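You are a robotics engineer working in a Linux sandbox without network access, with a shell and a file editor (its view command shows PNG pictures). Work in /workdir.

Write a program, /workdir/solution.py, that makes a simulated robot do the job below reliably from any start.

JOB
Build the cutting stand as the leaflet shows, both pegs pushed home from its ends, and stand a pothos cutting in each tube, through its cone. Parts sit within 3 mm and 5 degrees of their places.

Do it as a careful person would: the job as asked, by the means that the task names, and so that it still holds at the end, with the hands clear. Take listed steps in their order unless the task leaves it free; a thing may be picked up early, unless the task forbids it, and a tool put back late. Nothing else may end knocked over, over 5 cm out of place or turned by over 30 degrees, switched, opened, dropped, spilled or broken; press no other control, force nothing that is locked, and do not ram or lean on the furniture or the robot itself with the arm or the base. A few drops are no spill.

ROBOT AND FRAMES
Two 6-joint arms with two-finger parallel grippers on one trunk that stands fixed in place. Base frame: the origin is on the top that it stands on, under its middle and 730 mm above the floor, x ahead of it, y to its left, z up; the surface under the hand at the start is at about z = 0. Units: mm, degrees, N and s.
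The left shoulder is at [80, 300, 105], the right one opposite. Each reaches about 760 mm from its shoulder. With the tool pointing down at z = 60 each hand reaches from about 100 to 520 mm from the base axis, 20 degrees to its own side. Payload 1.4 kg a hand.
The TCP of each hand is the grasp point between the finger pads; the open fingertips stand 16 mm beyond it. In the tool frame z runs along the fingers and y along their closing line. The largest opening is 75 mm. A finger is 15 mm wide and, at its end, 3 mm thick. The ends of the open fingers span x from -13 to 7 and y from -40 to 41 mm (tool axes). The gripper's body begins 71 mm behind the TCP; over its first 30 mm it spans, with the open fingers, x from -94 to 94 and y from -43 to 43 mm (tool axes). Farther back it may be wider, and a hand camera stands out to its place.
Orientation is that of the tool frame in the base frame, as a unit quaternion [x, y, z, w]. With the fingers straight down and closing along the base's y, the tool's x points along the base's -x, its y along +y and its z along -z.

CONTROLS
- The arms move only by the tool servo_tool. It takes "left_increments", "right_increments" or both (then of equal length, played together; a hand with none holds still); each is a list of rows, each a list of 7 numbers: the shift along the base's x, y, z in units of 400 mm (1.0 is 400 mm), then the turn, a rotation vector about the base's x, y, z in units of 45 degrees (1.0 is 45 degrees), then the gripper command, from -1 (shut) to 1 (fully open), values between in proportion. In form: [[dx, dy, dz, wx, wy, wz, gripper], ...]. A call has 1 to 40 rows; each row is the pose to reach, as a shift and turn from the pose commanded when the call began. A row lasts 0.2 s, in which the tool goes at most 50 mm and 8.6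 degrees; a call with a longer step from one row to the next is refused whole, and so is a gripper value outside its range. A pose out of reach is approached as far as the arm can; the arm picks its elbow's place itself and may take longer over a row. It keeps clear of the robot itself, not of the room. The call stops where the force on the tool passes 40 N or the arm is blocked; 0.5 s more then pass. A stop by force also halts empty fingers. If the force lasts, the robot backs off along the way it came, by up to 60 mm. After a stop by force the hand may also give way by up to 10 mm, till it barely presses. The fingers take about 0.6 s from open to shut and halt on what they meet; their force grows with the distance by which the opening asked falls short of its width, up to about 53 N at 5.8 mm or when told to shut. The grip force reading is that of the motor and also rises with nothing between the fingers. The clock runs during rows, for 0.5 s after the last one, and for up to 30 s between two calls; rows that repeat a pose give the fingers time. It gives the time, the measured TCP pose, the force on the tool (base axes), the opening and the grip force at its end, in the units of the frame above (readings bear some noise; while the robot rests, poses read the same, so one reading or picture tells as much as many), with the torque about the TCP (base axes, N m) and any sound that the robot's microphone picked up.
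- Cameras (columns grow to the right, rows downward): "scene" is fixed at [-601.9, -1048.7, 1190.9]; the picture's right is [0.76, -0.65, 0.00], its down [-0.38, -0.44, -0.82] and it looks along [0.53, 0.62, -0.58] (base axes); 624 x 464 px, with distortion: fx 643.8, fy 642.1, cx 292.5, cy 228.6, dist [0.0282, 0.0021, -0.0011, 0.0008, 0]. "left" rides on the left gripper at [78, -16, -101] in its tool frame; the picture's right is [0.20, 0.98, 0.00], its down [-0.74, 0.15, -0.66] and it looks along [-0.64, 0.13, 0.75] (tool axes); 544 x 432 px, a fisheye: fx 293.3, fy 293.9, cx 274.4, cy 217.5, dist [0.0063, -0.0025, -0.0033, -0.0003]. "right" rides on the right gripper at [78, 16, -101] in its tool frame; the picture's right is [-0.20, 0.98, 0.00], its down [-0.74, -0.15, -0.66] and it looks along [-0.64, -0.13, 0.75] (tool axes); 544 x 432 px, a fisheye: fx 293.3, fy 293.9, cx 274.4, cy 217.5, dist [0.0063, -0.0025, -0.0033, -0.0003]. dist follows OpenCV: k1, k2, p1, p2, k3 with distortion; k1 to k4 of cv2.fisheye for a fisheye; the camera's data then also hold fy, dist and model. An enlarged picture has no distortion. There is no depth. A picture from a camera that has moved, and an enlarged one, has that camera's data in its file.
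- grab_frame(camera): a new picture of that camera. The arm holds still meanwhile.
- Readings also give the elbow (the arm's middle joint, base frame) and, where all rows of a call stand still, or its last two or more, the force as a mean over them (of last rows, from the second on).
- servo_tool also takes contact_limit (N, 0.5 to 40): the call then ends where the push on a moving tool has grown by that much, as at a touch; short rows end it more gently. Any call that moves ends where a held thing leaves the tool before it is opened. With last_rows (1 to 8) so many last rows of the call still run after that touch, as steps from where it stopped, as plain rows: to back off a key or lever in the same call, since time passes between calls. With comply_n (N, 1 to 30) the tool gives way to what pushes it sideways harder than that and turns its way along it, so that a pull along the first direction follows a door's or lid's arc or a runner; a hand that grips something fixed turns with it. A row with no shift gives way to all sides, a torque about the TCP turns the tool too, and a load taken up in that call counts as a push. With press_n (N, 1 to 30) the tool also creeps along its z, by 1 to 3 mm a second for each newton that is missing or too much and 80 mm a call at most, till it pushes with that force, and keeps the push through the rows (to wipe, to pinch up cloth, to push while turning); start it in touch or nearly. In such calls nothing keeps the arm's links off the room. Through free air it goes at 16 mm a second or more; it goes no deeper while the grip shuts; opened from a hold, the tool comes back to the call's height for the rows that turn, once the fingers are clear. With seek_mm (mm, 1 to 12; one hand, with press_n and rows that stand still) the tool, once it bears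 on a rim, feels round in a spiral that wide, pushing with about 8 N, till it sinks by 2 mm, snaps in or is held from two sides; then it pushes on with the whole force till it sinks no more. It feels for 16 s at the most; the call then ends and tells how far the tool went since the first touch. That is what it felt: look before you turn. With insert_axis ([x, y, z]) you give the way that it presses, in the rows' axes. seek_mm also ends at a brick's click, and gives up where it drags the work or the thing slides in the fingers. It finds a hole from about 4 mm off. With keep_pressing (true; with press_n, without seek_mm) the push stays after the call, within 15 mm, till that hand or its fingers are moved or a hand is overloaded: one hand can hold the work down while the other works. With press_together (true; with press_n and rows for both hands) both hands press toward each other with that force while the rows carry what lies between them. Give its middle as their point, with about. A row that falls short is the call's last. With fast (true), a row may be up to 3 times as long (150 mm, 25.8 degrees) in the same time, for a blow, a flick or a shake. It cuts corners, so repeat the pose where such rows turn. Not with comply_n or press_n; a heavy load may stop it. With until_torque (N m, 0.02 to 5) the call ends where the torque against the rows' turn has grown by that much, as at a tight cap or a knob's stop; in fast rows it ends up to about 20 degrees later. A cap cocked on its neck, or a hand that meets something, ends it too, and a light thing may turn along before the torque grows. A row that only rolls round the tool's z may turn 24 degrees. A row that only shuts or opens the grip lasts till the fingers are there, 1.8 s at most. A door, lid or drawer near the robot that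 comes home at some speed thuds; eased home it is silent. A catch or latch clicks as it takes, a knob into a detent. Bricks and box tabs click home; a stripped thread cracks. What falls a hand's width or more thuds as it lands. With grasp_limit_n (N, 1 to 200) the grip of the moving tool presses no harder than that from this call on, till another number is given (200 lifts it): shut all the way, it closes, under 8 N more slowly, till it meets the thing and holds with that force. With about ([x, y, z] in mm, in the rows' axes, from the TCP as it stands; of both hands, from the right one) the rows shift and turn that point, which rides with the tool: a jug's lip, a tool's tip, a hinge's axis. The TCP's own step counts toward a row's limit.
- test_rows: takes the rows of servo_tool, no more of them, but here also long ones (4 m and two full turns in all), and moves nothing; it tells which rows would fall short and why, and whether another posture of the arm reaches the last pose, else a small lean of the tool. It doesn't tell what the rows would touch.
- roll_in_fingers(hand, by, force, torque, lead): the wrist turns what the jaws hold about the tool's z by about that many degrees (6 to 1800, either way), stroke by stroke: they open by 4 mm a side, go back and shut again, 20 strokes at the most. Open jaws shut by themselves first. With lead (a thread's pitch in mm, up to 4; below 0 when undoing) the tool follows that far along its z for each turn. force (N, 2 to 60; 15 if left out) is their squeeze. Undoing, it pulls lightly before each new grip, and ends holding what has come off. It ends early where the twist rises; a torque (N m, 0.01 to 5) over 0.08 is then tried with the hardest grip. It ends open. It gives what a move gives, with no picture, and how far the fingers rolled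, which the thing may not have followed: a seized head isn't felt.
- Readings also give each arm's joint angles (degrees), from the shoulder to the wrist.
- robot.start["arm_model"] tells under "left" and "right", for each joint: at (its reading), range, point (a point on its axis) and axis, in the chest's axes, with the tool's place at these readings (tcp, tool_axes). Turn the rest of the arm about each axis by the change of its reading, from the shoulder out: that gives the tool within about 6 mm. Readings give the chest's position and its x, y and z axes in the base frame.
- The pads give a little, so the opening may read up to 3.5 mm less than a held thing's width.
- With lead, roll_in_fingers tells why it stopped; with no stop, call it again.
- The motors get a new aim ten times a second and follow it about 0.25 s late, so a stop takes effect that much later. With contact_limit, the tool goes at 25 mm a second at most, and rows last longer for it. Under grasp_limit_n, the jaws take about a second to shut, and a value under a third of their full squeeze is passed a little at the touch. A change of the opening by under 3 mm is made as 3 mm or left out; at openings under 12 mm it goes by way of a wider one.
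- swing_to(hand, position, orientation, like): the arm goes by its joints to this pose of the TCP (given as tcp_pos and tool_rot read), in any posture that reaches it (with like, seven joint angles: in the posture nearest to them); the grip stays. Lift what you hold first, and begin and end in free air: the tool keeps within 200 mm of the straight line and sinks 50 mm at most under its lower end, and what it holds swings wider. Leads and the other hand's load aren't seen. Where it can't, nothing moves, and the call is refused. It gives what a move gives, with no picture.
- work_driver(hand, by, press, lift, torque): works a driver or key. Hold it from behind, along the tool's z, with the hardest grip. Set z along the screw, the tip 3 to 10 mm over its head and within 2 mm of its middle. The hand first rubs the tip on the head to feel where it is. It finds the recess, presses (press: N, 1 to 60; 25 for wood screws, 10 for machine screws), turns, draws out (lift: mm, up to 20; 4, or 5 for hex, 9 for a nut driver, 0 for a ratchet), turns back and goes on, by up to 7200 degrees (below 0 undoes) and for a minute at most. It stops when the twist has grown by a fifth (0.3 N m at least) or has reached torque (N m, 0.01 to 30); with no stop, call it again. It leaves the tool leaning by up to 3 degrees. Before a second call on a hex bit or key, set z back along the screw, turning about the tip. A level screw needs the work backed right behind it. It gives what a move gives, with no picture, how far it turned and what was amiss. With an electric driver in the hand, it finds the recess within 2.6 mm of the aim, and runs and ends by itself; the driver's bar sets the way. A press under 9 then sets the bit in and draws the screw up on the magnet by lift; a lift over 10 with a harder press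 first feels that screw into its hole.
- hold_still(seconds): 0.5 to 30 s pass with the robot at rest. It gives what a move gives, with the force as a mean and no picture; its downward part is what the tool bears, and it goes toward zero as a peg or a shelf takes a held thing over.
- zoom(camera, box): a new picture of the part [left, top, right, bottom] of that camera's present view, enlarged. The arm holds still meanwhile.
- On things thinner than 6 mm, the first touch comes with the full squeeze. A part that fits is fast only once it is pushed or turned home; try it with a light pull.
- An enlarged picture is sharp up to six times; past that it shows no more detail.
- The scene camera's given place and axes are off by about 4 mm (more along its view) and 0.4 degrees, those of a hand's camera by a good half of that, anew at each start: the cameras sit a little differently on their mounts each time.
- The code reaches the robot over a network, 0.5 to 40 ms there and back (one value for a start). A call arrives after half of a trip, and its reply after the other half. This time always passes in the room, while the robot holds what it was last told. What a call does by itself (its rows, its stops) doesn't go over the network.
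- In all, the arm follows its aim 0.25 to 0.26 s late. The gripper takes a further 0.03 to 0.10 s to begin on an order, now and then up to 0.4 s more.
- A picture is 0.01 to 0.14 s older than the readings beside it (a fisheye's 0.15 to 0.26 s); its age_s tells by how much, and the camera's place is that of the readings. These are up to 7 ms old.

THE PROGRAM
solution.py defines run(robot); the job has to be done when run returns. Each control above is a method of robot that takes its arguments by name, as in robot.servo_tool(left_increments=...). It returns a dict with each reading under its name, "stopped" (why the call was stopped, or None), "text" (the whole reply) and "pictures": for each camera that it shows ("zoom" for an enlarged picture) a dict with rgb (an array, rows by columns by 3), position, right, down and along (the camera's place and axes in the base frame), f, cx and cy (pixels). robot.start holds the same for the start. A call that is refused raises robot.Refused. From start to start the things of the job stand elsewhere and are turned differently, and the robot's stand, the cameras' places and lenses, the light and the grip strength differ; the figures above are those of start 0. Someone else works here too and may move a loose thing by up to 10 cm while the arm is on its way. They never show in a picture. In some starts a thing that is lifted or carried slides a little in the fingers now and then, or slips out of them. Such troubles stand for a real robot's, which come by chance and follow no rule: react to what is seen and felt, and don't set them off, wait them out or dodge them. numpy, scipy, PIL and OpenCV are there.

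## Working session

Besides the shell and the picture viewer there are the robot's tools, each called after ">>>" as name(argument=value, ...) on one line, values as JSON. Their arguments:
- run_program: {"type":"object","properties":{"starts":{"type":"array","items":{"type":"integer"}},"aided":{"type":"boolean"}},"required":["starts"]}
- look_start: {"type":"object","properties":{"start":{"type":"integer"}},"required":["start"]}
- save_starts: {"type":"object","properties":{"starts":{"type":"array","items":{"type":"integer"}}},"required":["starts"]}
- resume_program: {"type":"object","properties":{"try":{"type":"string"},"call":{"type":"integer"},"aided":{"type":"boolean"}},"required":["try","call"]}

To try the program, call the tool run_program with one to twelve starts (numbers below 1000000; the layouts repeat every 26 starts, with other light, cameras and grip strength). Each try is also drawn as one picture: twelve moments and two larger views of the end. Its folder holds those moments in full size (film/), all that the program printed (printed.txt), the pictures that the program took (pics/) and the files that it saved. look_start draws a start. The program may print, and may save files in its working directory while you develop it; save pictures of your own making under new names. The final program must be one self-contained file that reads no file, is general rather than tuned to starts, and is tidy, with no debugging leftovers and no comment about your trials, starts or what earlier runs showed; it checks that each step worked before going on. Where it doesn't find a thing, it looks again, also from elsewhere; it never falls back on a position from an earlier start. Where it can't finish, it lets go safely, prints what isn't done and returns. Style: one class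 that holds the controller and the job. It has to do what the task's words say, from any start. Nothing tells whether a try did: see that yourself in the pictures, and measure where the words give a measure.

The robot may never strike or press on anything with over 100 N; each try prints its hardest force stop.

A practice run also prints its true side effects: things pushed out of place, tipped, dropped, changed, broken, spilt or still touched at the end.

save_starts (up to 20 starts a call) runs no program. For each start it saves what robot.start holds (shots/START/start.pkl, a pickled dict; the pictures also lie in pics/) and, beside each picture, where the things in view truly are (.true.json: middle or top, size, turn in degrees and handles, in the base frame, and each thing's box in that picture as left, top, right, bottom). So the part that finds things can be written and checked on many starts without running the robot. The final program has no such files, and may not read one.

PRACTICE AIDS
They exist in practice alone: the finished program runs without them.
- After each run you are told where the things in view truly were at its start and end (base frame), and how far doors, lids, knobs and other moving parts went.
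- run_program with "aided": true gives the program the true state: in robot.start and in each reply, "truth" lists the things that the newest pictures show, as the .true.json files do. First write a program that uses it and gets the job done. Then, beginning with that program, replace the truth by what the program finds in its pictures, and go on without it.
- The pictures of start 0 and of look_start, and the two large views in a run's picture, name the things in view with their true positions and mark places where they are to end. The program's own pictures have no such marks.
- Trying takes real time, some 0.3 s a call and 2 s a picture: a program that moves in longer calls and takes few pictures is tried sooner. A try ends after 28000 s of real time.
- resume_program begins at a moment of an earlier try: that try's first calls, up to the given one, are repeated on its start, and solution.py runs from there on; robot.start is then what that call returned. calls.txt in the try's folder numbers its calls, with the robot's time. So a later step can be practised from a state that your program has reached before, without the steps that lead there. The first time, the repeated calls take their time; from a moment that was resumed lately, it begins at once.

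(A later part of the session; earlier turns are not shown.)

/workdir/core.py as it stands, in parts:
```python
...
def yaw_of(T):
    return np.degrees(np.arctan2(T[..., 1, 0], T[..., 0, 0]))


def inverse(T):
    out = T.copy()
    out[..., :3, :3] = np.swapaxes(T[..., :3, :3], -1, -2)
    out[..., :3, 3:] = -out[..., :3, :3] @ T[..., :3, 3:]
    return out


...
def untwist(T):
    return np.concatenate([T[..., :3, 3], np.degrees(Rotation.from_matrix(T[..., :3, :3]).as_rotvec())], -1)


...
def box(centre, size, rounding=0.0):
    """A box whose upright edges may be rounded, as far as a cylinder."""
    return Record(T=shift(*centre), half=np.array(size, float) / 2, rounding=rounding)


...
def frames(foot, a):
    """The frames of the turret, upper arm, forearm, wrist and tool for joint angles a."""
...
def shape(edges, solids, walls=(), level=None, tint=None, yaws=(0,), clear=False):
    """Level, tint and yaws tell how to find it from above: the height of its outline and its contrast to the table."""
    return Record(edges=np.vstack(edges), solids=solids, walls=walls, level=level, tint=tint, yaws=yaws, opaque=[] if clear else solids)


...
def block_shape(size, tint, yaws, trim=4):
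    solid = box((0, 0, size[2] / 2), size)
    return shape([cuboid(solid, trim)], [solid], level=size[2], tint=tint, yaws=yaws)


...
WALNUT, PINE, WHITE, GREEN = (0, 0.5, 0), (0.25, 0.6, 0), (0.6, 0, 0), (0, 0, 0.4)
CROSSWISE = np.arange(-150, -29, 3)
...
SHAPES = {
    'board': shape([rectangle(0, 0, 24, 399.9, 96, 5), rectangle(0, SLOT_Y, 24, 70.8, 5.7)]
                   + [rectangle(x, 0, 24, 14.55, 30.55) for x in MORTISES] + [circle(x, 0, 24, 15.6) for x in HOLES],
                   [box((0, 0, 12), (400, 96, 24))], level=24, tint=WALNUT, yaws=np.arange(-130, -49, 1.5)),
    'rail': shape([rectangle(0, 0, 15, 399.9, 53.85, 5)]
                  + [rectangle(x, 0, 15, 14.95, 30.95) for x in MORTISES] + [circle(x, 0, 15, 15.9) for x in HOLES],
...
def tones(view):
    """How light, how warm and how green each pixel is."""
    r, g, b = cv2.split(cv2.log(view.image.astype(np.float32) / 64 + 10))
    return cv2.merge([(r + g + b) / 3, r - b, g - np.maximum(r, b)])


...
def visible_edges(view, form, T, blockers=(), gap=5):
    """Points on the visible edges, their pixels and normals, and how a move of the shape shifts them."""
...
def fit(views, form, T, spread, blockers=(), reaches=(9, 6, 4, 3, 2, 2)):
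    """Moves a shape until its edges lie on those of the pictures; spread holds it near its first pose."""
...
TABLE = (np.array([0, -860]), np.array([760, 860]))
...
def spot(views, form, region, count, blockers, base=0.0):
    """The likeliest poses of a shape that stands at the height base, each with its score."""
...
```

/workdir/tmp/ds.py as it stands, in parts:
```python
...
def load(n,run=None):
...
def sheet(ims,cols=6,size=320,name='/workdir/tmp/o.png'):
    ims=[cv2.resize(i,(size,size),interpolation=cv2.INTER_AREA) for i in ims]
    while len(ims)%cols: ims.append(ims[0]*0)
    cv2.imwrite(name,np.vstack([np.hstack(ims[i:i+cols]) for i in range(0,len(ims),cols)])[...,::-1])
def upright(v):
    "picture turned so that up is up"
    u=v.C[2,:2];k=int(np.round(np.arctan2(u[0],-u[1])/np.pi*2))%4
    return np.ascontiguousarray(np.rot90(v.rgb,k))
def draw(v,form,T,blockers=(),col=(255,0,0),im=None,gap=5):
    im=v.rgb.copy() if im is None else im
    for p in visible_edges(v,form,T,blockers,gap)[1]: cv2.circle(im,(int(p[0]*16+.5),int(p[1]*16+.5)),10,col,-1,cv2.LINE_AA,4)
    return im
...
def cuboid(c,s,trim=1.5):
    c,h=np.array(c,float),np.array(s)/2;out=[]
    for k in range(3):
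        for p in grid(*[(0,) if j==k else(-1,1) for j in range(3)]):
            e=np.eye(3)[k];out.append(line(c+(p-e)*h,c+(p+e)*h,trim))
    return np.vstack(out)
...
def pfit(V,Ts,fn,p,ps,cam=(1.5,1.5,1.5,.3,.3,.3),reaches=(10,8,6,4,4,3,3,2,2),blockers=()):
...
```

```bash
cd /workdir && sed -n 720,1021p core.py; cat dev_collect.py dev_probe.py; cat tmp/ds.py
```

```text
                out = out + self.solids_of(thing)
        return out + moved(self.arm_solids(OTHER[hand])[:None if other_arm else 2], np.eye(4), 8)

    def load_balls(self, kind, grip):
        return balls(moved(SHAPES[kind].solids, grip), 9)

    def clearance(self, hand, a, obstacles, opening=None, load=None, far=40.0):
        """For each posture, the least gap between the arm with its load and the table, the obstacles or itself."""
        arm = self.arms[hand]
        links = frames(arm.foot, a)
        tip = hand_balls(hand, arm.opening if opening is None else opening)
        tip = tip if load is None else np.vstack([tip, load])
        bodies = LINK_BALLS[1:] + [tip]
        points = np.concatenate([apply(T, b[:, :3]) for T, b in zip(links[1:], bodies)], 1)
        radii = np.concatenate([b[:, 3] for b in bodies])
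        gaps = np.minimum(points[..., 2] - radii, far)
        for T, link in zip(links[:3], LINKS):
            local = apply(inverse(T) @ links[-1], tip[:, :3]).reshape(-1, 3)
            gap = np.min([distance(s, local) for s in link], 0).reshape(len(a), -1) - tip[:, 3] - 6
            gap[:, (tip[:, 2] < -90) & (tip[:, 0] < 0) & (link is LINKS[2])] = far
            gaps[:, -len(tip):] = np.minimum(gaps[:, -len(tip):], gap)
        gaps, points, radii = gaps.ravel(), points.reshape(-1, 3), np.tile(radii, len(a))
        x, y, z = np.ascontiguousarray(points.T)
        reach = radii + far
        for s in obstacles:
            (cx, cy, cz), (ex, ey, ez) = s.T[:3, 3], abs(s.T[:3, :3]) @ s.half
            i = np.flatnonzero(abs(y - cy) < ey + reach)
            i = i[(abs(z[i] - cz) < ez + reach[i]) & (abs(x[i] - cx) < ex + reach[i])]
            if len(i):
                gaps[i] = np.minimum(gaps[i], distance(s, points[i]) - radii[i])
        return gaps.reshape(len(a), -1).min(1)

    def travel_of(self, hand, a):
        """The length of each step of a chain of postures, at the part of the hand that goes farthest."""
        marks = apply(self.tool(hand, a), [(0, 0, 16), (90, 0, -105), (-95, 0, -170)])
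        return norm(np.diff(marks, axis=0)).max(1)

    def between(self, hand, a, b, step=14):
        length = self.travel_of(hand, np.linspace(a, b, 6)).sum()
        return np.linspace(a, b, int(length / step) + 2)

    def find_way(self, hand, goal):
        """Postures to pass on the way to the goal, clear of everything known; None if there is no way."""
        arm, start = self.arms[hand], self.joints(hand)
        obstacles = self.obstacles(hand)
        load = self.load_balls(arm.held.kind, arm.grip) if arm.held else None
        ends = self.clearance(hand, np.array([start, goal]), obstacles, load=load)

        def free(route, margin):
            a = np.vstack([self.between(hand, p, q) for p, q in zip(route, route[1:])])
            gone = np.r_[0, np.cumsum(self.travel_of(hand, a))]
            need = np.minimum(margin, np.minimum(ends[0] - 1 + 0.15 * gone, ends[1] - 1 + 0.15 * (gone[-1] - gone)))
            return all((self.clearance(hand, a[k::3], obstacles, load=load) >= need[k::3]).all() for k in range(min(3, len(a))))

        def drawn_in(a, share):
            return a + share * (np.array([a[0], -15, 68, 68, 0, a[5]]) - a)

        for margin in (25, 12):
            routes = [[start, goal]]
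            routes += [[start, drawn_in((start + goal) / 2, s), goal] for s in (0.3, 0.6, 1)]
            routes += [[start, drawn_in(start, s), drawn_in(goal, t), goal] for s, t in ((0.3, 0.3), (0.6, 0.6), (1, 0.4), (0.4, 1), (1, 1))]
            for _ in range(25):
                vias = [drawn_in(a, self.rng.uniform(0.2, 1)) + self.rng.normal(size=6) * (12, 10, 10, 15, 20, 30) for a in (start, goal)]
                routes.append([start] + [np.clip(v, LOW + (8, 8, 35, 8, 8, 8), HIGH - 8) for v in vias] + [goal])
            for route in routes:
                if free(route, margin):
                    return route
        return None

    # ------------------------------------------------------------ moving

    def command(self, hand, aims, touching=False, **options):
        """Sends one call. The aims are motor angles; arm.spring is how far the last aim leads the motors."""
        arm = self.arms[hand]
        before, start = arm.read, arm.read + arm.spring
        poses = frames(arm.nominal, np.vstack([start, aims]))[-1]
        rows = np.c_[(poses[1:, :3, 3] - poses[0, :3, 3]) / 400, untwist(poses[1:] @ inverse(poses[0]))[:, 3:] / 45,
                     np.full(len(aims), 2 * arm.asked / FULL_OPENING - 1)]
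        self.take_reply(self.robot.servo_tool(**{hand + '_increments': rows.tolist()}, **options))
        arm.spring = aims[-1] - arm.read
        if not touching:
            went = abs(arm.read - before) > 0.2
            bound = np.where(went & (abs(arm.spring) > 0.6 * arm.friction), 1.0, 1.6) * arm.friction
            arm.spring = np.clip(arm.spring, -bound, bound)

    def take_reply(self, reply):
        self.reply = reply
        for hand, arm in self.arms.items():
            before, arm.read = arm.read, self.read_joints(hand)
            arm.play = np.clip(arm.play - (arm.read[0] - before[0]) / arm.errors[PLAY], -1, 1)
            arm.opening = reply[hand + '_grip_width']

    def motor_angles(self, hand, a):
        return a - joint_errors(self.arms[hand].errors, a, self.payload(hand))

    def follow(self, hand, postures, speed=190.0):
        """Goes through a chain of postures in free air, easing in and out, with the aims ahead by the friction."""
        arm = self.arms[hand]
        postures = np.vstack([self.joints(hand), postures])
        turns = norm(untwist(inverse(self.tool(hand, postures[:-1])) @ self.tool(hand, postures[1:]))[:, 3:])
        clock = np.r_[0, np.cumsum(np.maximum(self.travel_of(hand, postures) / speed, turns / 26) + 1e-6)]
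        count = int(clock[-1] / 0.2) + 3
        pace = np.minimum(np.minimum(np.arange(1, count + 1), np.arange(count, 0, -1)), 3)
        times = np.r_[0, np.cumsum(pace)] / pace.sum() * clock[-1]
        a = self.motor_angles(hand, np.array([np.interp(times, clock, column) for column in postures.T]).T)
        lead, aims = arm.spring, []
        for last, now in zip(a, a[1:]):
            lead = np.clip(lead + 3 * (now - last), -arm.friction, arm.friction)
            aims.append(np.clip(now + lead, LOW + 0.5, HIGH - 0.5))
        for k in range(0, count, 40):
            self.command(hand, np.array(aims[k:k + 40]))
            if self.reply['stopped']:
                return False
        return True

    def go(self, hand, goal):
        route = self.find_way(hand, goal)
        if route is None:
            return False
        legs = [self.between(hand, p, q)[1:] for p, q in zip(route, route[1:])]
        return self.follow(hand, np.vstack(legs))

    def rising(self, hand, a, height):
        """Postures that take the TCP straight up, the hand leaning outward only as far as the joints ask."""
        T, out, lean = self.tool(hand, a), [a], 0.0
        sideways = turn('z', a[0])
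        for z in np.arange(10, height + 9.9, 10):
            leans = lean + np.arange(0, 9)
            poses = shift(*T[:3, 3]) @ shift(z=z) @ sideways @ turn('y', -leans) @ inverse(sideways) @ shift(*-T[:3, 3]) @ T
            options = self.solve(hand, poses)
            fine = np.flatnonzero(self.slack(hand, options) >= min(5, self.slack(hand, a) - 0.5))
            if not len(fine):
                break
            lean = leans[fine[0]]
            out.append(options[fine[0]])
        return np.array(out)

    def park(self, hand):
        return self.go(hand, np.array([25.0 * SIDE[hand], -25, 78, 72, 0, 0]))

    # ------------------------------------------------------------ looking

    def look(self, camera, points=None, pad=10, frame=None):
        """An enlarged picture that holds the points."""
        lens = self.lenses[camera]
        size = np.array(lens['rgb'].shape[1::-1])
        if frame is None:
            uv = lens_pixels(lens, apply(inverse(self.scene_pose if camera == 'scene' else self.camera(camera)), points))
            low, high = np.clip(uv.min(0) - pad, 0, size - 60), np.clip(uv.max(0) + pad, 60, size)
            grow = np.maximum(90 - (high - low), 0) / 2
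            frame = np.r_[np.maximum(low - grow, 0), np.minimum(high + grow, size)]
        reply = self.robot.zoom(camera=camera, box=[int(v) for v in frame])
        blockers = [s for hand in SIDE for s in moved(self.arm_solids(hand, hand != camera), np.eye(4), 1 if hand == camera else 5)]
        return make_view(reply['pictures']['zoom'], self.scene_pose if camera == 'scene' else self.camera(camera), blockers + POLE)

    def in_sight(self, hand, a, points, blockers=(), frame=(15, 15, 529, 417)):
        """For each posture, which of the points the hand's camera would see."""
        arm = self.arms[hand]
        tool, C = self.tool(hand, a), self.camera(hand, a)
        uv = lens_pixels(self.lenses[hand], apply(inverse(C), points))
        seen = (uv > frame[:2]).all(-1) & (uv < frame[2:]).all(-1)
        local = apply(inverse(tool), points).reshape(-1, 3)
        seen &= ~hidden(arm.mount[:3, 3], local, hand_solids(hand, arm.opening, False)).reshape(seen.shape)
        links = frames(arm.foot, a)
        for k in np.flatnonzero(seen.any(1)) if blockers else ():
            body = moved(LINKS[0], links[0][k]) + moved(LINKS[1][:1], links[1][k])
            seen[k, seen[k]] = ~hidden(C[k, :3, 3], points[seen[k]], body + blockers)
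        return seen

    def survey_postures(self, count):
        """For each hand, postures from which the cameras see the whole table, each spot several times."""
        spots = grid(np.arange(60, 730, 45), span(820, 45), (0, 100))
        options, worth = [], []
        for hand, arm in self.arms.items():
            a = self.rng.uniform((-110, -45, 40, 20, -80, -140), (110, 50, 150, 130, 80, 140), (4000, 6)).clip(LOW + 5, HIGH - 5)
            a = a[(self.tool(hand, a)[:, 2, 3] > 150) & (self.camera(hand, a)[:, 2, 2] < -0.5)][:700]
            a = a[self.clearance(hand, a, self.obstacles(hand)) > 30]
            sight = spots - self.camera(hand, a)[:, None, :3, 3]
            options += [(hand, posture) for posture in a]
            worth.append(self.in_sight(hand, a, spots, POLE, WIDE) * np.clip(-1.4 * unit(sight)[..., 2] - 0.2, 0, 1) * np.clip(450 / norm(sight), 0, 1))
        worth, chosen, seen = np.vstack(worth), [], np.zeros(len(spots))
        for _ in range(count):
            chosen.append((worth @ 0.15 ** seen).argmax())
            seen += worth[chosen[-1]]
            worth[chosen[-1]] = 0
        return {hand: [options[i][1] for i in chosen if options[i][0] == hand] for hand in SIDE}

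    def tour(self, hand, postures):
        """Goes to each of the postures in turn, the nearest first, and rests there."""
        while postures:
            here = self.joints(hand)
            if self.go(hand, postures.pop(int(np.argmin([abs(a - here).max() for a in postures])))):
                self.take_reply(self.robot.hold_still(seconds=0.5))
                yield

    def viewpoints(self, hand, points, count, blockers=(), steep=50, near=170):
        """Postures for close looks at the points from different sides."""
        arm, middle, n = self.arms[hand], points.mean(0), 12000
        uniform = self.rng.uniform
        eye = shift(*middle) @ turn('z', uniform(0, 360, n)) @ turn('y', uniform(0, 90, n)) @ shift(z=uniform(near, near + 260, n))
        C = eye @ turn('x', 180) @ turn('z', uniform(0, 360, n)) @ turn('x', uniform(-32, -5, n)) @ turn('y', uniform(-28, 28, n))
        a = self.solve(hand, C @ inverse(arm.mount @ twist(arm.errors[MOUNT])))
        sight = C[:, :3, 3] - middle
        cost = norm(sight) / 100 + abs(np.degrees(np.arcsin(unit(sight)[:, 2])) - steep) / 15 + abs(a - self.joints(hand)).max(1) / 100
        i = np.flatnonzero(self.slack(hand, a) > 4)
        i = i[np.argsort(cost[i])[:250]]
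        i = i[self.clearance(hand, a[i], self.obstacles(hand)) > 22] if len(i) else i
        if not len(i):
            return []
        share = self.in_sight(hand, a[i], points, list(blockers) + POLE + self.arm_solids(OTHER[hand])).mean(1)
        cost, chosen = cost[i] + 6 * (1 - share), []
        for _ in range(min(count, len(i))):
            chosen.append(i[cost.argmin()])
            cost = cost + 1.5 / (0.05 + norm(unit(sight[i]) - unit(sight[chosen[-1]]))) ** 1.5
        return list(a[chosen])

    # ------------------------------------------------------------ calibration

    def board_in_camera(self, hand, errors, read, play, board):
        arm = self.arms[hand]
        a = read + joint_errors(errors, read) + np.eye(6)[0] * play[..., None] * errors[PLAY]
        return inverse(frames(arm.nominal @ twist(errors[FOOT]), a)[-1] @ arm.mount @ twist(errors[MOUNT])) @ board

    def calibration_postures(self, hand, board, count):
        """Postures with the board in sight that together tell the most about the arm's errors."""
        arm = self.arms[hand]
        toward = np.degrees(np.arctan2(*(board - arm.nominal)[1::-1, 3]))
        a = self.rng.uniform((toward - 65, -35, 30, -30, -70, -105), (toward + 65, 65, 135, 80, 70, 105), (6000, 6))
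        a = a[(self.tool(hand, a)[:, 2, 3] > 140) & (self.tool(hand, a)[:, 0, 3] > 60)]
        marks = apply(board, grid(span(200, 100), (-48, 48), (24,)))
        a = a[self.in_sight(hand, a, marks).mean(1) > 0.75][:400]
        a = a[self.clearance(hand, a, self.obstacles(hand)) > 30]
        seen = self.board_in_camera(hand, arm.errors, a, np.zeros(len(a)), board)
        J = np.stack([untwist(inverse(seen) @ self.board_in_camera(hand, arm.errors + d, a, np.zeros(len(a)), board))
                      for d in np.diag(ERROR_SPREAD) * 0.01], -1) * 100
        J /= np.array([0.4, 0.4, 0.6, 0.3, 0.1, 0.1])[:, None] * (0.3 + norm(seen[:, :3, 3]) / 400)[:, None, None]
        chosen, known = [], np.eye(len(ERROR_SPREAD))
        for _ in range(min(count, len(a))):
            gain = np.linalg.slogdet(np.eye(6) + J @ np.linalg.inv(known) @ np.swapaxes(J, 1, 2))[1]
            gain[chosen] = -9
            chosen.append(gain.argmax())
            known = known + J[chosen[-1]].T @ J[chosen[-1]]
        return list(a[chosen])

    def sight_board(self, hand, board, doubt):
        """Measures the board from where the hand's camera is, whose aim may be off by doubt degrees."""
        arm, form = self.arms[hand], SHAPES['board']
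        view = self.look(hand, apply(board, corners(form.solids)), 10 + 4 * doubt)
        turns = grid(*[span(doubt, max(doubt / 8, 0.5))] * 3)
        poses = view.C @ twist(np.c_[0 * turns, turns]) @ inverse(view.C) @ board
        found = best_fit([view], form, poses, match(view, form, board, poses, 6), (9, 9, 9, 3, 3, 3))
        if found.share < 0.7 or found.count < 80:
            return None
        doubts = np.linalg.inv(found.information / 0.5 ** 2 + 1e-4 * np.eye(6)) + np.diag([0.2, 0.2, 0.2, 0.25, 0.04, 0.04]) ** 2
        return Record(hand=hand, read=arm.read, play=arm.play, seen=inverse(view.C) @ found.T,
                      weight=np.linalg.cholesky(np.linalg.inv(doubts)).T)

    def adjust(self, sightings, guess):
        """Finds both arms' errors and the board's place from all sightings of the board."""
        n = len(ERROR_MEAN)
        spread = np.r_[ERROR_SPREAD, ERROR_SPREAD, 12, 12, 2]
        mean = np.r_[ERROR_MEAN, ERROR_MEAN, guess[:2, 3], yaw_of(guess)]
        groups = [(k, hand, {key: np.array([getattr(s, key) for s in sightings if s.hand == hand]) for key in ('read', 'play', 'seen', 'weight')})
                  for k, hand in enumerate(SIDE) if any(s.hand == hand for s in sightings)]

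        def misses(x):
            return np.concatenate([(g['weight'] @ untwist(inverse(g['seen']) @ self.board_in_camera(
                hand, x[k * n:k * n + n], g['read'], g['play'], flat(*x[-3:])))[..., None])[..., 0] for k, hand, g in groups])

        x = mean.copy()
        for scale in (100, 12, 5, 4):
            miss = misses(x)
            J = np.stack([(misses(x + d) - miss).ravel() for d in np.diag(spread) * 0.01], -1) * 100
            weight = np.repeat(1 / (1 + (norm(miss) / scale) ** 2), 6)
            x += spread * np.linalg.solve(J.T @ (J * weight[:, None]) + np.eye(len(x)), -J.T @ (weight * miss.ravel()) - (x - mean) / spread)
        for k, arm in enumerate(self.arms.values()):
            arm.errors = x[k * n:k * n + n]
            arm.foot = arm.nominal @ twist(arm.errors[FOOT])
        return flat(*x[-3:]), norm(misses(x))

    def calibrate(self, guess):
        sightings, board = [], guess
        for hand in SIDE:
            mine = 0
            for _ in self.tour(hand, self.calibration_postures(hand, board, 12)):
                sighting = self.sight_board(hand, board, 7 if mine < 3 else 3)
                if sighting:
                    sightings.append(sighting)
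                    mine += 1
                    if mine in (3, 6):
                        board, _ = self.adjust(sightings, guess)
            if mine < 5:
                raise Unfinished(f'the {hand} camera could not find the base board')
            self.park(hand)
        self.sightings = sightings
        return self.adjust(sightings, guess)

    def raise_hands(self):
        for hand in SIDE:
            self.follow(hand, self.rising(hand, self.joints(hand), 130)[1:], 100)
        for hand in SIDE:
            self.park(hand)

import pickle, time, json, os
def run(robot):
    b=Builder(robot);t0=time.time();log=open('log.txt','w')
    th={t['name']:t for t in robot.start['truth']};t=th['walnut base board'];B=flat(*t['centre'][:2],t['yaw'])
    views=[]
    def keep(tag,v): views.append((tag,{k:x for k,x in v.__dict__.items() if k!='image'}))
    b.raise_hands()
    keep('scene',b.look('scene',frame=[0,0,624,464]))
    for y in(-550,-180,180,550):
        for x in(220,560): keep('scene',b.look('scene',grid((x-190,x+190),(y-210,y+210),(0,100)),0))
    board,miss=b.calibrate(B)
    print(time.time()-t0,time.process_time(),board[:2,3],yaw_of(board),t['centre'],t['yaw'],miss.round(1),file=log)
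    SP=b.survey_postures(32)
    for h in SIDE:
        print(h,b.arms[h].errors.round(2).tolist(),file=log)
        spots=grid(np.arange(20,740,40),np.arange(-60,830,40)*SIDE[h],(0,100))
        for _ in b.tour(h,SP[h]): keep(h,b.look(h,frame=WIDE))
        b.park(h)
    if 'start0' in os.getcwd() or 'start9' in os.getcwd():
        fix=board@inverse(B);seen={}
        todo=[(t['name'],apply(fix,t['centre']),np.array(t['size'])) for t in robot.start['truth']]
        todo+=[('mortise',apply(board,(172,0,20)),np.array([40,40,20])),('slot',apply(board,(0,-20,20)),np.array([90,70,20]))]
        u=[t for t in todo if 'upright' in t[0]][1];todo.append(('rack',u[1]*(1,1,0.3),np.array([120,260,30])))
        for name,c,size in todo:
            seen[name]=seen.get(name,0)+1
            if 'board' in name or 'rail' in name or seen[name]>2: continue
            h='left' if c[1]>0 else 'right'
            size=np.array([230,230,30]) if 'poth' in name else size if name=='rack' else np.array([max(size[:2])]*2+[size[2]])
            pts=c+grid((-.5,.5),(-.5,.5),(-.5,.5))*size
            for _ in b.tour(h,b.viewpoints(h,pts,6,steep=40)): keep(f'{name} {seen[name]}',b.look(h,pts))
            b.park(h)
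    print(time.time()-t0,time.process_time(),file=log)
    for _,v in views: v['rgb']=cv2.imencode('.png',v['rgb'])[1]
    pickle.dump(dict(views=views,board=board,arms=b.arms,sightings=b.sightings,truth=robot.start['truth']),open('data.pkl','wb'))

import pickle
def run(robot):
    b=Builder(robot);b.raise_hands();rng=np.random.default_rng(1);L=[]
    h='right';arm=b.arms[h]
    for base in([10,20,75,70,10,20.],[20,45,60,30,-20,-40.],[-10,0,110,50,30,80.]):
        b.go(h,np.array(base));aim=arm.read+arm.spring
        for k in range(45):
            s=rng.choice([.15,.4,1.2]);step=rng.normal(size=6)*s
            if k%3==0: step+=np.where(rng.random(6)<.6,-np.sign(aim-arm.read)*1.8*arm.friction,0)
            arm.spring=aim-arm.read;aim=aim+step
            b.command(h,np.array([aim]*2),touching=True);r=b.reply
            L.append((aim.copy(),arm.read.copy(),np.r_[r[h+'_contact_force'],r[h+'_torque']]))
            if k%9==8:
                b.take_reply(robot.hold_still(seconds=1.5));r=b.reply;L.append((aim.copy(),arm.read.copy(),np.r_[r[h+'_contact_force'],r[h+'_torque']]))
        arm.spring=aim-arm.read;L.append(None)
    pickle.dump(L,open('log.pkl','wb'))
import sys,pickle,cv2,numpy as np,glob
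sys.path.insert(0,'/workdir')
from core import *
np.set_printoptions(precision=2,suppress=True,linewidth=170)
def load(n,run=None):
    f=sorted(glob.glob(f'/workdir/runs/{run or "*"}_start{n}/data.pkl'))[-1]
    d=pickle.load(open(f,'rb'));V=[]
    for t,v in d['views']:
        rgb=cv2.imdecode(v['rgb'],1)
        w=make_view(dict(rgb=rgb,f=v['f'],cx=v['centre'][0],cy=v['centre'][1]),v['C'],v['blockers']);w.tag=t;w.rgb=rgb;V.append(w)
    d['views']=V
    t=[t for t in d['truth'] if 'board' in t['name']][0]
    d['fix']=d['board']@inverse(flat(*t['centre'][:2],t['yaw']))
    for t in d['truth']: t['T']=d['fix']@flat(*t['centre'][:2],t['yaw'])
    return d
def sheet(ims,cols=6,size=320,name='/workdir/tmp/o.png'):
    ims=[cv2.resize(i,(size,size),interpolation=cv2.INTER_AREA) for i in ims]
    while len(ims)%cols: ims.append(ims[0]*0)
    cv2.imwrite(name,np.vstack([np.hstack(ims[i:i+cols]) for i in range(0,len(ims),cols)])[...,::-1])
def upright(v):
    "picture turned so that up is up"
    u=v.C[2,:2];k=int(np.round(np.arctan2(u[0],-u[1])/np.pi*2))%4
    return np.ascontiguousarray(np.rot90(v.rgb,k))
def draw(v,form,T,blockers=(),col=(255,0,0),im=None,gap=5):
    im=v.rgb.copy() if im is None else im
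    for p in visible_edges(v,form,T,blockers,gap)[1]: cv2.circle(im,(int(p[0]*16+.5),int(p[1]*16+.5)),10,col,-1,cv2.LINE_AA,4)
    return im
def rect(v,T,ur,vr,s=6,g=10):
    "plane z=0 of T; u right, v up"
    u=np.arange(ur[0],ur[1],1/s);w=np.arange(vr[1],vr[0],-1/s)
    P=np.stack(list(np.meshgrid(u,w))+[np.zeros((len(w),len(u)))],-1)
    im=sample(v.rgb,pixels(v,apply(inverse(v.C)@T,P))).copy()
    im=(255*(im/255.)**0.7).astype(np.uint8)
    if g:
        o=im.copy()
        for x in np.arange(np.ceil(ur[0]/g)*g,ur[1],g):
            o[:,int((x-ur[0])*s+.5)]=(0,255,255);cv2.putText(im,str(int(x)),(int((x-ur[0])*s)+2,12),0,.4,(255,255,0))
        for y in np.arange(np.floor(vr[1]/g)*g,vr[0],-g):
            o[min(int((vr[1]-y)*s+.5),len(o)-1)]=(0,255,255);cv2.putText(im,str(int(y)),(2,int((vr[1]-y)*s)-2),0,.4,(255,255,0))
        im=cv2.addWeighted(im,.7,o,.3,0)
    return im
def cuboid(c,s,trim=1.5):
    c,h=np.array(c,float),np.array(s)/2;out=[]
    for k in range(3):
        for p in grid(*[(0,) if j==k else(-1,1) for j in range(3)]):
            e=np.eye(3)[k];out.append(line(c+(p-e)*h,c+(p+e)*h,trim))
    return np.vstack(out)
from scipy.spatial import cKDTree
def pfit(V,Ts,fn,p,ps,cam=(1.5,1.5,1.5,.3,.3,.3),reaches=(10,8,6,4,4,3,3,2,2),blockers=()):
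    p0=p=np.array(p,float);ps=np.array(ps,float);n=len(p);Ts=list(Ts);T0=list(Ts)
    for reach in reaches:
        f=fn(p);fs=[fn(p+1e-4*e) for e in np.eye(n)];A=[];B=[];W=[]
        for k,(v,T) in enumerate(zip(V,Ts)):
            pts,uv,nr,J=visible_edges(v,f,T,blockers,3)
            if not len(pts): continue
            eye=apply(inverse(T),v.C[:3,3]);o=outline(f,eye)[:,:3];i=cKDTree(o).query(pts)[1]
            D=[]
            for g in fs:
                o2=outline(g,eye)[:,:3];j=cKDTree(o2).query(pts)[1];dd=(o2[j]-pts)/1e-4;dd[norm(dd)>10]=0;D.append((dd*J[:,:3]).sum(1))
            off,cl=nearest_edges(v,uv,nr,reach);M=np.zeros((len(pts),n+6*len(V)));M[:,:n]=np.array(D).T;M[:,n+6*k:n+6*k+6]=J
            A.append(M);B.append(off);W.append(cl)
        A,B,W=np.vstack(A),np.hstack(B),np.hstack(W);pr=1/np.r_[ps,np.tile(cam,len(V))]**2*4;x=np.zeros(len(pr))
        st=np.r_[p-p0,np.hstack([untwist(inverse(a)@b) for a,b in zip(T0,Ts)])]
        for sc in(.6,.36,.24):
            w=W/(1+((B-A@x)/max(sc*reach,.6))**2)**2;H=A.T@(A*w[:,None])+np.diag(pr);x=np.linalg.solve(H,A.T@(w*B)-pr*st)
        p=p+x[:n];Ts=[T@twist(x[n+6*k:n+6*k+6]) for k,T in enumerate(Ts)]
    print('p',p,'\nsd',np.sqrt(np.diag(np.linalg.inv(H))[:n])*2,'share',((abs(B-A@x)<1)&(W>0)).mean())
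    return p,Ts
```

View /workdir/start0/pics/000_scene.png

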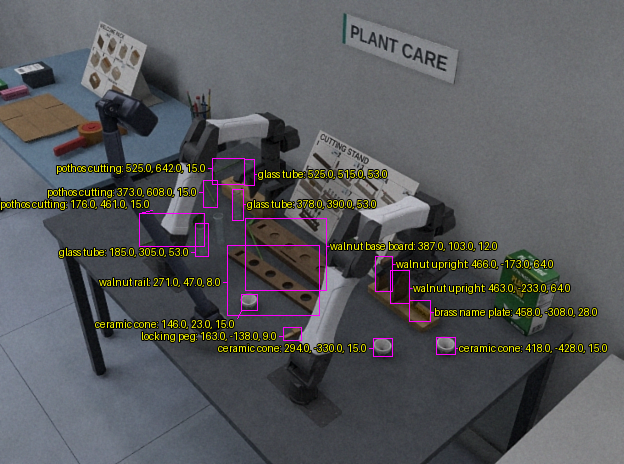

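```bash
cd /workdir && ls runs runs/010_start9 && cat > tmp/fr.py <<'E'
from ds import *
L=pickle.load(open('/workdir/runs/010_start9/log.pkl','rb'))
prev=None
for e in L[:52]:
    if e is None: print('---');prev=None;continue
    aim,read,w=e
    P=frames(np.eye(4),read+0.01*np.eye(7,6,-1))[-1]
    J=np.c_[(P[1:,:3,3]-P[0,:3,3])/1000,np.radians(untwist(P[1:]@inverse(P[0]))[:,3:])]/np.radians(.01)
    tau=J@w
    print('err',aim-read,'mv',read-prev if prev is not None else 0,'tau',tau)
    prev=read
E
cd tmp && python3 fr.py
```

```text
runs:
002_start1
004_start5
005_start9
006_start15
007_start13
007_start23
007_start9
008_start0
008_start3
009_start0
009_start13
009_start16
009_start3
009_start5
009_start6
009_start9
010_start13
010_start9

runs/010_start9:
calls.txt
film
film.png
log.pkl
pics
printed.txt
solution.py
err [-0.27 -0.53 -0.12  0.16 -0.57 -0.44] mv 0 tau [ 0.46  0.1  -0.36 -0.44 -0.15  0.09]
err [-0.26 -0.58 -0.16  0.16 -0.28 -0.55] mv [-0.08 -0.15  0.28  0.01 -0.41 -0.2 ] tau [ 0.04 -0.16 -0.8  -0.71 -0.01  0.05]
err [-0.29 -0.69  0.34  0.25 -0.4  -0.7 ] mv [ 0.03  0.    0.01  0.31 -0.97 -0.61] tau [ 0.21 -0.25 -0.69 -0.53 -0.11  0.08]
err [-0.23 -0.67  0.24 -0.47  0.47 -0.15] mv [-0.08 -0.08  0.13 -0.68  0.89  0.  ] tau [ 0.03 -0.   -0.56 -0.58 -0.01  0.04]
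err [-0.21 -0.85 -0.   -0.48  0.1  -0.19] mv [ 0.03 -0.31 -0.03 -0.02 -0.01  0.  ] tau [-0.2  -0.05 -0.2  -0.16  0.11 -0.02]
err [-0.15 -0.84 -0.07 -0.38  0.31 -0.14] mv [-0.05 -0.01 -0.01 -0.01 -0.08 -0.  ] tau [ 0.25  0.16  0.17  0.08 -0.12  0.01]
err [ 0.48  0.19 -0.09 -0.05  0.22 -0.06] mv [ 1.32 -0.01  2.88 -1.61  1.19 -0.1 ] tau [ 0.03 -0.3  -0.12  0.06 -0.    0.07]
err [ 0.35  0.06 -0.03  0.02 -0.04 -0.12] mv [ 0.16  0.06 -0.02  0.04  0.01  0.09] tau [ 0.12 -0.15 -0.17 -0.06 -0.05 -0.01]
err [ 0.32 -0.03  0.03  0.1   0.09 -0.17] mv [-0.01 -0.03  0.04 -0.04  0.01  0.  ] tau [ 0.09  0.09 -0.09 -0.13 -0.06  0.05]
err [ 0.31 -0.03  0.03  0.08  0.09 -0.17] mv [ 0.   -0.01  0.01  0.01 -0.   -0.  ] tau [ 0.04 -0.34 -0.43 -0.18  0.05  0.02]
err [-0.1   0.76 -0.18 -0.48 -0.46 -0.11] mv [-0.18  0.79  0.02 -0.57 -0.81  0.  ] tau [ 0.2  -0.13  0.17  0.28 -0.03 -0.02]
err [-0.09  0.75 -0.18 -0.27 -0.39 -0.35] mv [ 0.12  0.04 -0.01 -0.24  0.09 -0.09] tau [-0.15  0.33  0.28  0.06  0.05  0.02]
err [-0.19  0.48 -0.57 -0.04 -0.56  0.08] mv [-0.07  0.32 -1.32  0.17 -0.61  0.6 ] tau [-0.    0.5   0.59  0.27 -0.01  0.01]
err [ 0.17 -0.73 -0.13  0.18 -0.28 -0.18] mv [ 0.83 -0.23  1.42 -0.35 -0.51 -0.2 ] tau [ 0.02 -0.13 -0.45 -0.38  0.02  0.02]
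err [ 0.08 -0.96  0.07 -0.25 -0.12  0.24] mv [ 0.1  -0.05 -0.01  0.02  0.1   0.2 ] tau [-0.3   0.12 -0.12 -0.22  0.14 -0.02]
err [-0.41 -0.28 -0.12 -0.06 -0.25  0.15] mv [-2.48  0.05  3.24 -1.39 -1.37  0.79] tau [-0.08  0.07 -0.02 -0.07  0.04 -0.01]
err [-0.32  0.66 -0.5   0.39  0.21 -0.14] mv [-1.1   0.08 -0.03  0.18  0.5  -0.1 ] tau [-0.33  0.03  0.08  0.05  0.11 -0.03]
err [-0.07  0.67 -0.56  0.5   0.27 -0.08] mv [-0.03 -0.02  0.05 -0.03 -0.13 -0.09] tau [ 0.13 -0.25 -0.05  0.13 -0.08  0.02]
err [ 0.04  0.76 -0.99  0.8   0.02 -0.3 ] mv [ 0.06  0.03 -0.04  0.04  0.02 -0.21] tau [-0.15 -0.13  0.26  0.32  0.11 -0.05]
err [ 0.04  0.77 -0.98  0.79  0.02 -0.3 ] mv [ 0.   -0.01 -0.    0.    0.   -0.  ] tau [ 0.14  0.36  0.87  0.61 -0.09  0.  ]
err [ 0.29 -0.29 -0.51  0.53 -0.42  0.21] mv [ 2.32 -0.02 -0.94  0.77 -2.41  0.4 ] tau [ 0.1   0.44  0.45  0.13  0.   -0.07]
err [ 0.27 -0.15 -0.22  0.53 -0.4   0.09] mv [ 0.13 -0.04  0.01  0.03 -0.11  0.1 ] tau [-0.12  0.19  0.31  0.16  0.11 -0.03]
err [ 0.32 -0.18 -0.07 -0.15 -0.07 -0.04] mv [-0.01  0.01 -0.08  0.01  0.   -0.1 ] tau [-0.04  0.25  0.46  0.27  0.02 -0.01]
err [ 0.08  0.46  0.38  0.   -0.02 -0.21] mv [-0.23  1.24  0.07  0.05  0.01 -0.2 ] tau [ 0.12  0.12  0.39  0.3  -0.04  0.  ]
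err [ 0.01  0.25  0.67  0.2  -0.29 -0.2 ] mv [ 0.13  0.02  0.2   0.19 -0.81  0.  ] tau [-0.03 -0.32 -0.3  -0.08  0.01  0.01]
err [-0.25  0.45  0.36  0.01 -0.25  0.14] mv [-0.38  0.25  0.38  0.42 -0.46  0.39] tau [-0.09 -0.39 -0.69 -0.39  0.06  0.01]
err [ 0.23  0.46 -0.5  -0.02  0.11 -0.3 ] mv [ 0.44  0.05 -1.05  0.02  0.88  0.  ] tau [-0.33  0.35  0.64  0.37  0.12 -0.03]
err [ 0.15 -0.84 -0.5  -0.16 -0.08 -0.13] mv [-0.08 -0.11 -0.52 -0.11 -0.21 -0.1 ] tau [ 0.05  0.42  0.42  0.12 -0.02 -0.01]
err [ 0.27 -0.82 -0.62 -0.52 -0.32 -0.35] mv [ 0.78 -0.41 -0.04 -0.44 -0.39 -1.3 ] tau [-0.11  0.09 -0.28 -0.3   0.06 -0.01]
err [ 0.27 -0.83 -0.56 -0.54 -0.32 -0.35] mv [ 0.01  0.01 -0.06  0.03 -0.   -0.  ] tau [-0.31  0.18  0.12 -0.01  0.21 -0.05]
err [ 0.22 -0.75  0.31  0.47  0.29  0.21] mv [ 0.12 -0.25  0.81  0.48  0.89  0.1 ] tau [-0.05  0.11 -0.61 -0.69  0.02  0.02]
err [ 0.12 -0.51 -0.04 -0.19  0.38 -0.42] mv [ 0.22 -0.45  0.6  -1.27  2.09 -0.1 ] tau [-0.07 -0.01 -0.39 -0.35 -0.02  0.05]
err [-0.25 -0.32 -0.18 -0.02  0.12 -0.34] mv [-0.25  0.05 -0.   -0.04  0.12 -0.1 ] tau [ 0.1   0.15 -0.16 -0.27 -0.06  0.05]
err [ 0.28 -0.16  0.77  0.17  0.15 -0.27] mv [ 0.44 -0.05  0.78  1.12 -0.02  0.  ] tau [-0.2  -0.34 -0.48 -0.23  0.09  0.01]
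err [ 0.09 -0.16  0.63  0.28  0.   -0.36] mv [-0.02  0.    0.13  0.03  0.01 -0.  ] tau [-0.07 -0.25 -0.74 -0.56  0.04  0.  ]
err [-0.4   0.41 -0.23 -0.39  0.21 -0.31] mv [-2.46  3.15  0.03 -0.21  0.82 -0.11] tau [ 0.06  0.32  0.58  0.35 -0.05 -0.03]
err [-0.35 -0.36  0.31  0.33 -0.02  0.17] mv [-2.18 -0.1   2.28  0.18 -0.11  0.1 ] tau [ 0.17 -0.12 -0.3  -0.21 -0.04  0.01]
err [ 0.31 -0.22  0.69  0.18  0.11 -0.37] mv [ 0.54  0.03  0.56  0.31  0.18 -0.4 ] tau [-0.33  0.09 -0.09 -0.18  0.11  0.  ]
err [ 0.22  0.92 -0.06 -0.41 -0.08 -0.34] mv [ 0.89  1.01  0.38 -0.13  0.   -0.6 ] tau [-0.43  0.17  0.07 -0.05  0.2  -0.02]
err [ 0.22  0.91 -0.06 -0.4  -0.08 -0.34] mv [-0.    0.01  0.   -0.01 -0.    0.  ] tau [-0.03  0.1   0.1   0.05 -0.02 -0.01]
err [ 0.19 -0.59 -0.23  0.56  0.38  0.26] mv [ 0.09 -0.24  2.55  0.48  1.11  0.5 ] tau [ 0.19 -0.15 -0.41 -0.27 -0.08 -0.01]
err [-0.03 -0.44 -0.55  0.74  0.17  0.16] mv [ 0.   -0.16  0.06  0.03  0.2   0.  ] tau [ 0.24  0.2  -0.04 -0.19 -0.1   0.05]
err [ 0.   -0.54 -0.55  0.29  0.21 -0.05] mv [-0.18  0.01 -0.41  0.08 -0.11  0.  ] tau [-0.01  0.27  0.38  0.16  0.03 -0.04]
err [-0.04  0.69  0.61 -0.47 -0.24  0.06] mv [ 0.19  0.56  0.64 -0.6  -1.2   0.7 ] tau [-0.41 -0.22 -0.    0.15  0.22 -0.04]
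err [-0.3   0.55  0.58 -0.28 -0.29 -0.25] mv [-0.26 -0.06  0.11  0.05  0.08  0.  ] tau [ 0.18  0.07 -0.19 -0.2  -0.07  0.05]
err [-0.33  0.73  0.29 -0.55  0.05  0.01] mv [-0.2   0.18  0.28 -0.4  -0.   -0.1 ] tau [-0.09  0.09  0.21  0.16  0.01 -0.01]
err [ 0.18 -0.49 -0.11  0.35 -0.18 -0.43] mv [ 0.44 -0.07 -0.02  0.76  0.03 -0.  ] tau [ 0.03  0.08 -0.2  -0.28 -0.02  0.02]
err [-0.6   0.04  0.1   0.64 -0.29 -0.88] mv [-0.69  0.02  0.68  2.27 -1.91 -0.2 ] tau [ 0.02 -0.3  -0.5  -0.27 -0.01  0.05]
err [-0.49 -0.4   0.04  0.55 -0.43 -0.47] mv [-0.65 -0.04  0.26  0.49 -0.12 -0.19] tau [-0.12  0.05 -0.17 -0.24  0.09 -0.01]
err [-0.47 -0.37  0.    0.59 -0.44 -0.47] mv [-0.01 -0.03  0.04 -0.03  0.01  0.  ] tau [-0.05 -0.07 -0.27 -0.21  0.    0.06]
---
err [ 0.29  0.79 -0.37  0.12 -0.34 -0.06] mv 0 tau [-0.    0.28  0.54  0.28  0.02 -0.05]
```

```bash
cd /workdir/tmp && cat d1.py && cat > ct.py <<'E'
from ds import *
ims=[]
for n in (0,3,5,9,13,16):
    d=load(n);V=[v for v in d['views'] if v.tag in('left','right','scene')]
    g=[(tones(v)[...,2]>0.25).mean()*(v.tag!='left') for v in V]
    for i in np.argsort(g)[::-1][:3]: ims.append(upright(V[i]))
sheet(ims,6,260)
E
python3 ct.py
```

```text
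import sys,time;sys.path.insert(0,'/workdir/tmp')
from ds import *
for n in map(int,sys.argv[1:]):
    d=load(n);V=[v for v in d['views'] if v.tag in SIDE];S=[v for v in d['views'] if v.tag=='scene'];t0=time.time()
    tb=[t for t in d['truth'] if 'board' in t['name']][0]
    print('start',n,'scene board',[(np.round(T[:2,3]-tb['centre'][:2]).tolist(),float(yaw_of(T).round()-tb['yaw']),round(float(s),2)) for T,s in spot(S,SHAPES['board'],TABLE,3,[])])
    bl=moved(SHAPES['board'].solids,d['board'],-1)
    for k,c in(('leaflet',1),('rail',1),('rack',1),('block',1),('carton',1),('peg',2),('cone',4),('tube',4)):
        F=spot(V,SHAPES[k],TABLE,c+2,bl);tr=[t['T'] for t in d['truth'] if k in t['name']]
        print(' ',k,' '.join(f"{s:.2f}"+(f"[{min(norm(T[:2,3]-t[:2,3]) for t in tr):.0f}]" if tr else f"({T[0,3]:.0f},{T[1,3]:.0f},{yaw_of(T):.0f})") for T,s in F))
        for T,s in F[:c]: bl=bl+moved(SHAPES[k].opaque,T)
    print(time.time()-t0)
```

View /workdir/tmp/o.png

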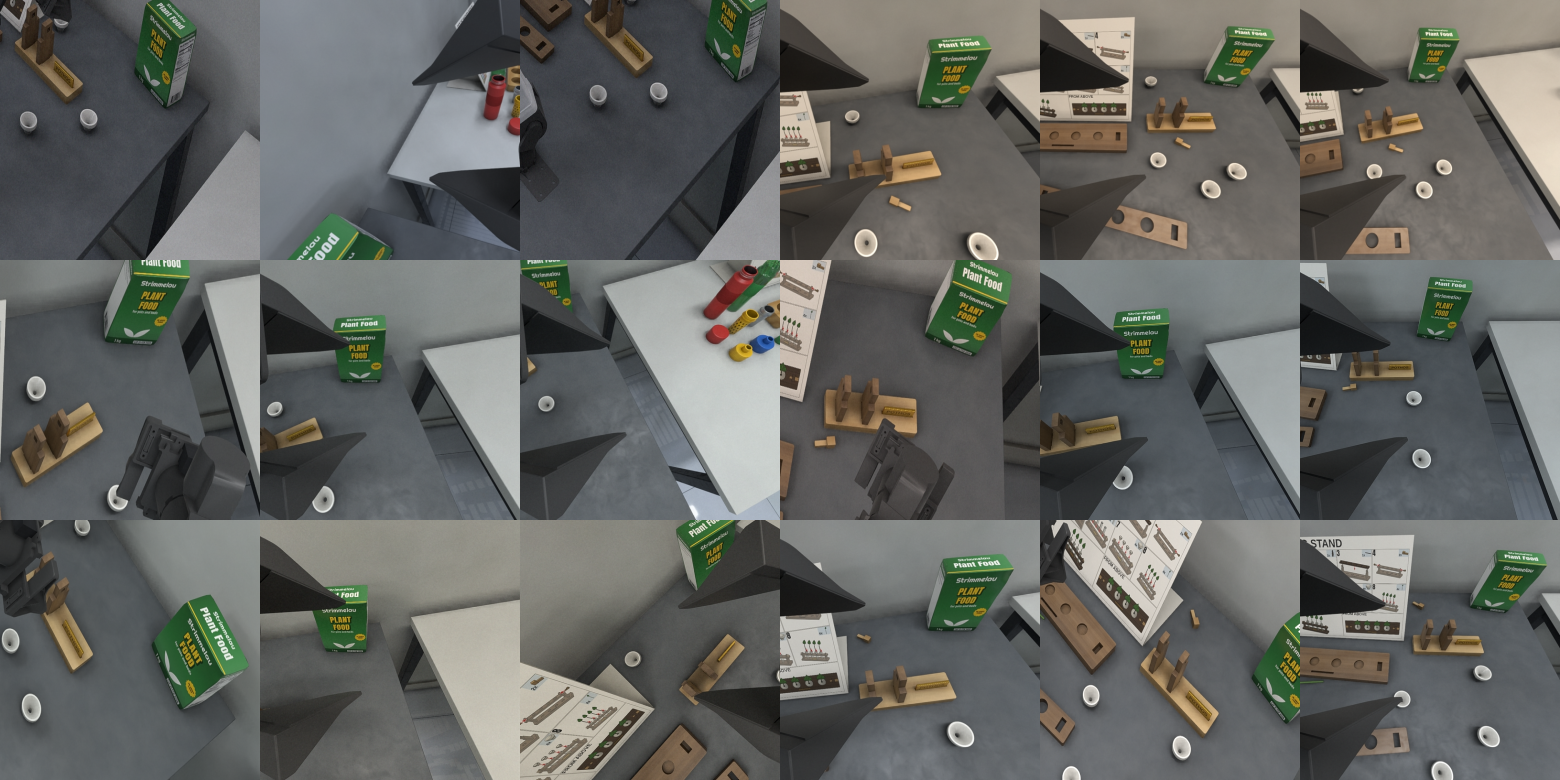

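```bash
cd /workdir/tmp && cat > ct.py <<'E'
from ds import *
ims=[]
for n in (3,9,16):
    d=load(n);V=[v for v in d['views'] if v.tag in('left','right')]
    # green-hull search
    R=(np.array([400,-860]),np.array([760,-300]))
    best=None
    for H in (150,160,170,180,190,200,210):
      for L,W in ((110,50),(125,60),(130,50),(140,60),(120,45)):
        f=block_shape((L,W,H),GREEN,CROSSWISE);T,s=spot(V,f,R,1,[])[0]
        if best is None or s>best[0]: best=(s,L,W,H,T)
    s,L,W,H,T=best;print(n,s,L,W,H,T[:2,3],yaw_of(T))
    U=[v for v in V if len(visible_edges(v,block_shape((L,W,H),GREEN,CROSSWISE),T)[0])>60]
    fn=lambda p: shape([cuboid((p[3],p[4],p[2]/2),p[:3],4)],[box((p[3],p[4],p[2]/2),p[:3])])
    p,Ts=pfit(U,[T]*len(U),fn,[L,W,H,0,0],[10,10,10,10,10],cam=(1,1,1,.2,.2,2),reaches=(14,12,10,8,6,4,4,3,3,2,2))
    ims+=[draw(v,fn(p),t) for v,t in list(zip(U,Ts))[:2]]
    T,s=spot(V,SHAPES['leaflet'],TABLE,1,[])[0];r=fit(V,SHAPES['leaflet'],T,(8,8,1,1,.3,2));print('leaflet',s,r.share,r.count,r.T[:3,3],yaw_of(r.T))
    U=sorted(V,key=lambda v:-len(visible_edges(v,SHAPES['leaflet'],T)[0]))
    ims+=[draw(v,SHAPES['leaflet'],r.T) for v in U[:2]]
sheet(ims,4,380)
E
python3 ct.py
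```

```text
3 0.39889465180074346 120 45 200 [ 705. -791.] -102.0
p [122.67  54.04 186.53  13.82  24.5 ] 
sd [0.52 0.7  0.73 0.72 1.08] share 0.8450980392156863
leaflet 0.42516257143638336 0.8666666666666667 1586 [ 505.62 -256.24    4.88] -88.3660975062971
9 0.3770440464872515 125 60 180 [ 713. -631.] -102.0
p [121.08  61.02 184.73  -1.05  -6.63] 
sd [0.51 0.67 0.54 0.56 0.86] share 0.8320855614973262
leaflet 0.4172492165358853 0.6811254396248535 1162 [543.02 -61.85   3.18] -95.85113576306944
16 0.26919875700331103 120 45 150 [ 629. -771.] -33.0
p [113.89  44.3  159.04  -6.02   1.  ] 
sd [2.19 0.49 1.14 1.51 0.59] share 0.4198542805100182
leaflet 0.37108825430105025 0.8646245059288538 1750 [ 521.36 -308.75    4.94] -92.05556474915555
```

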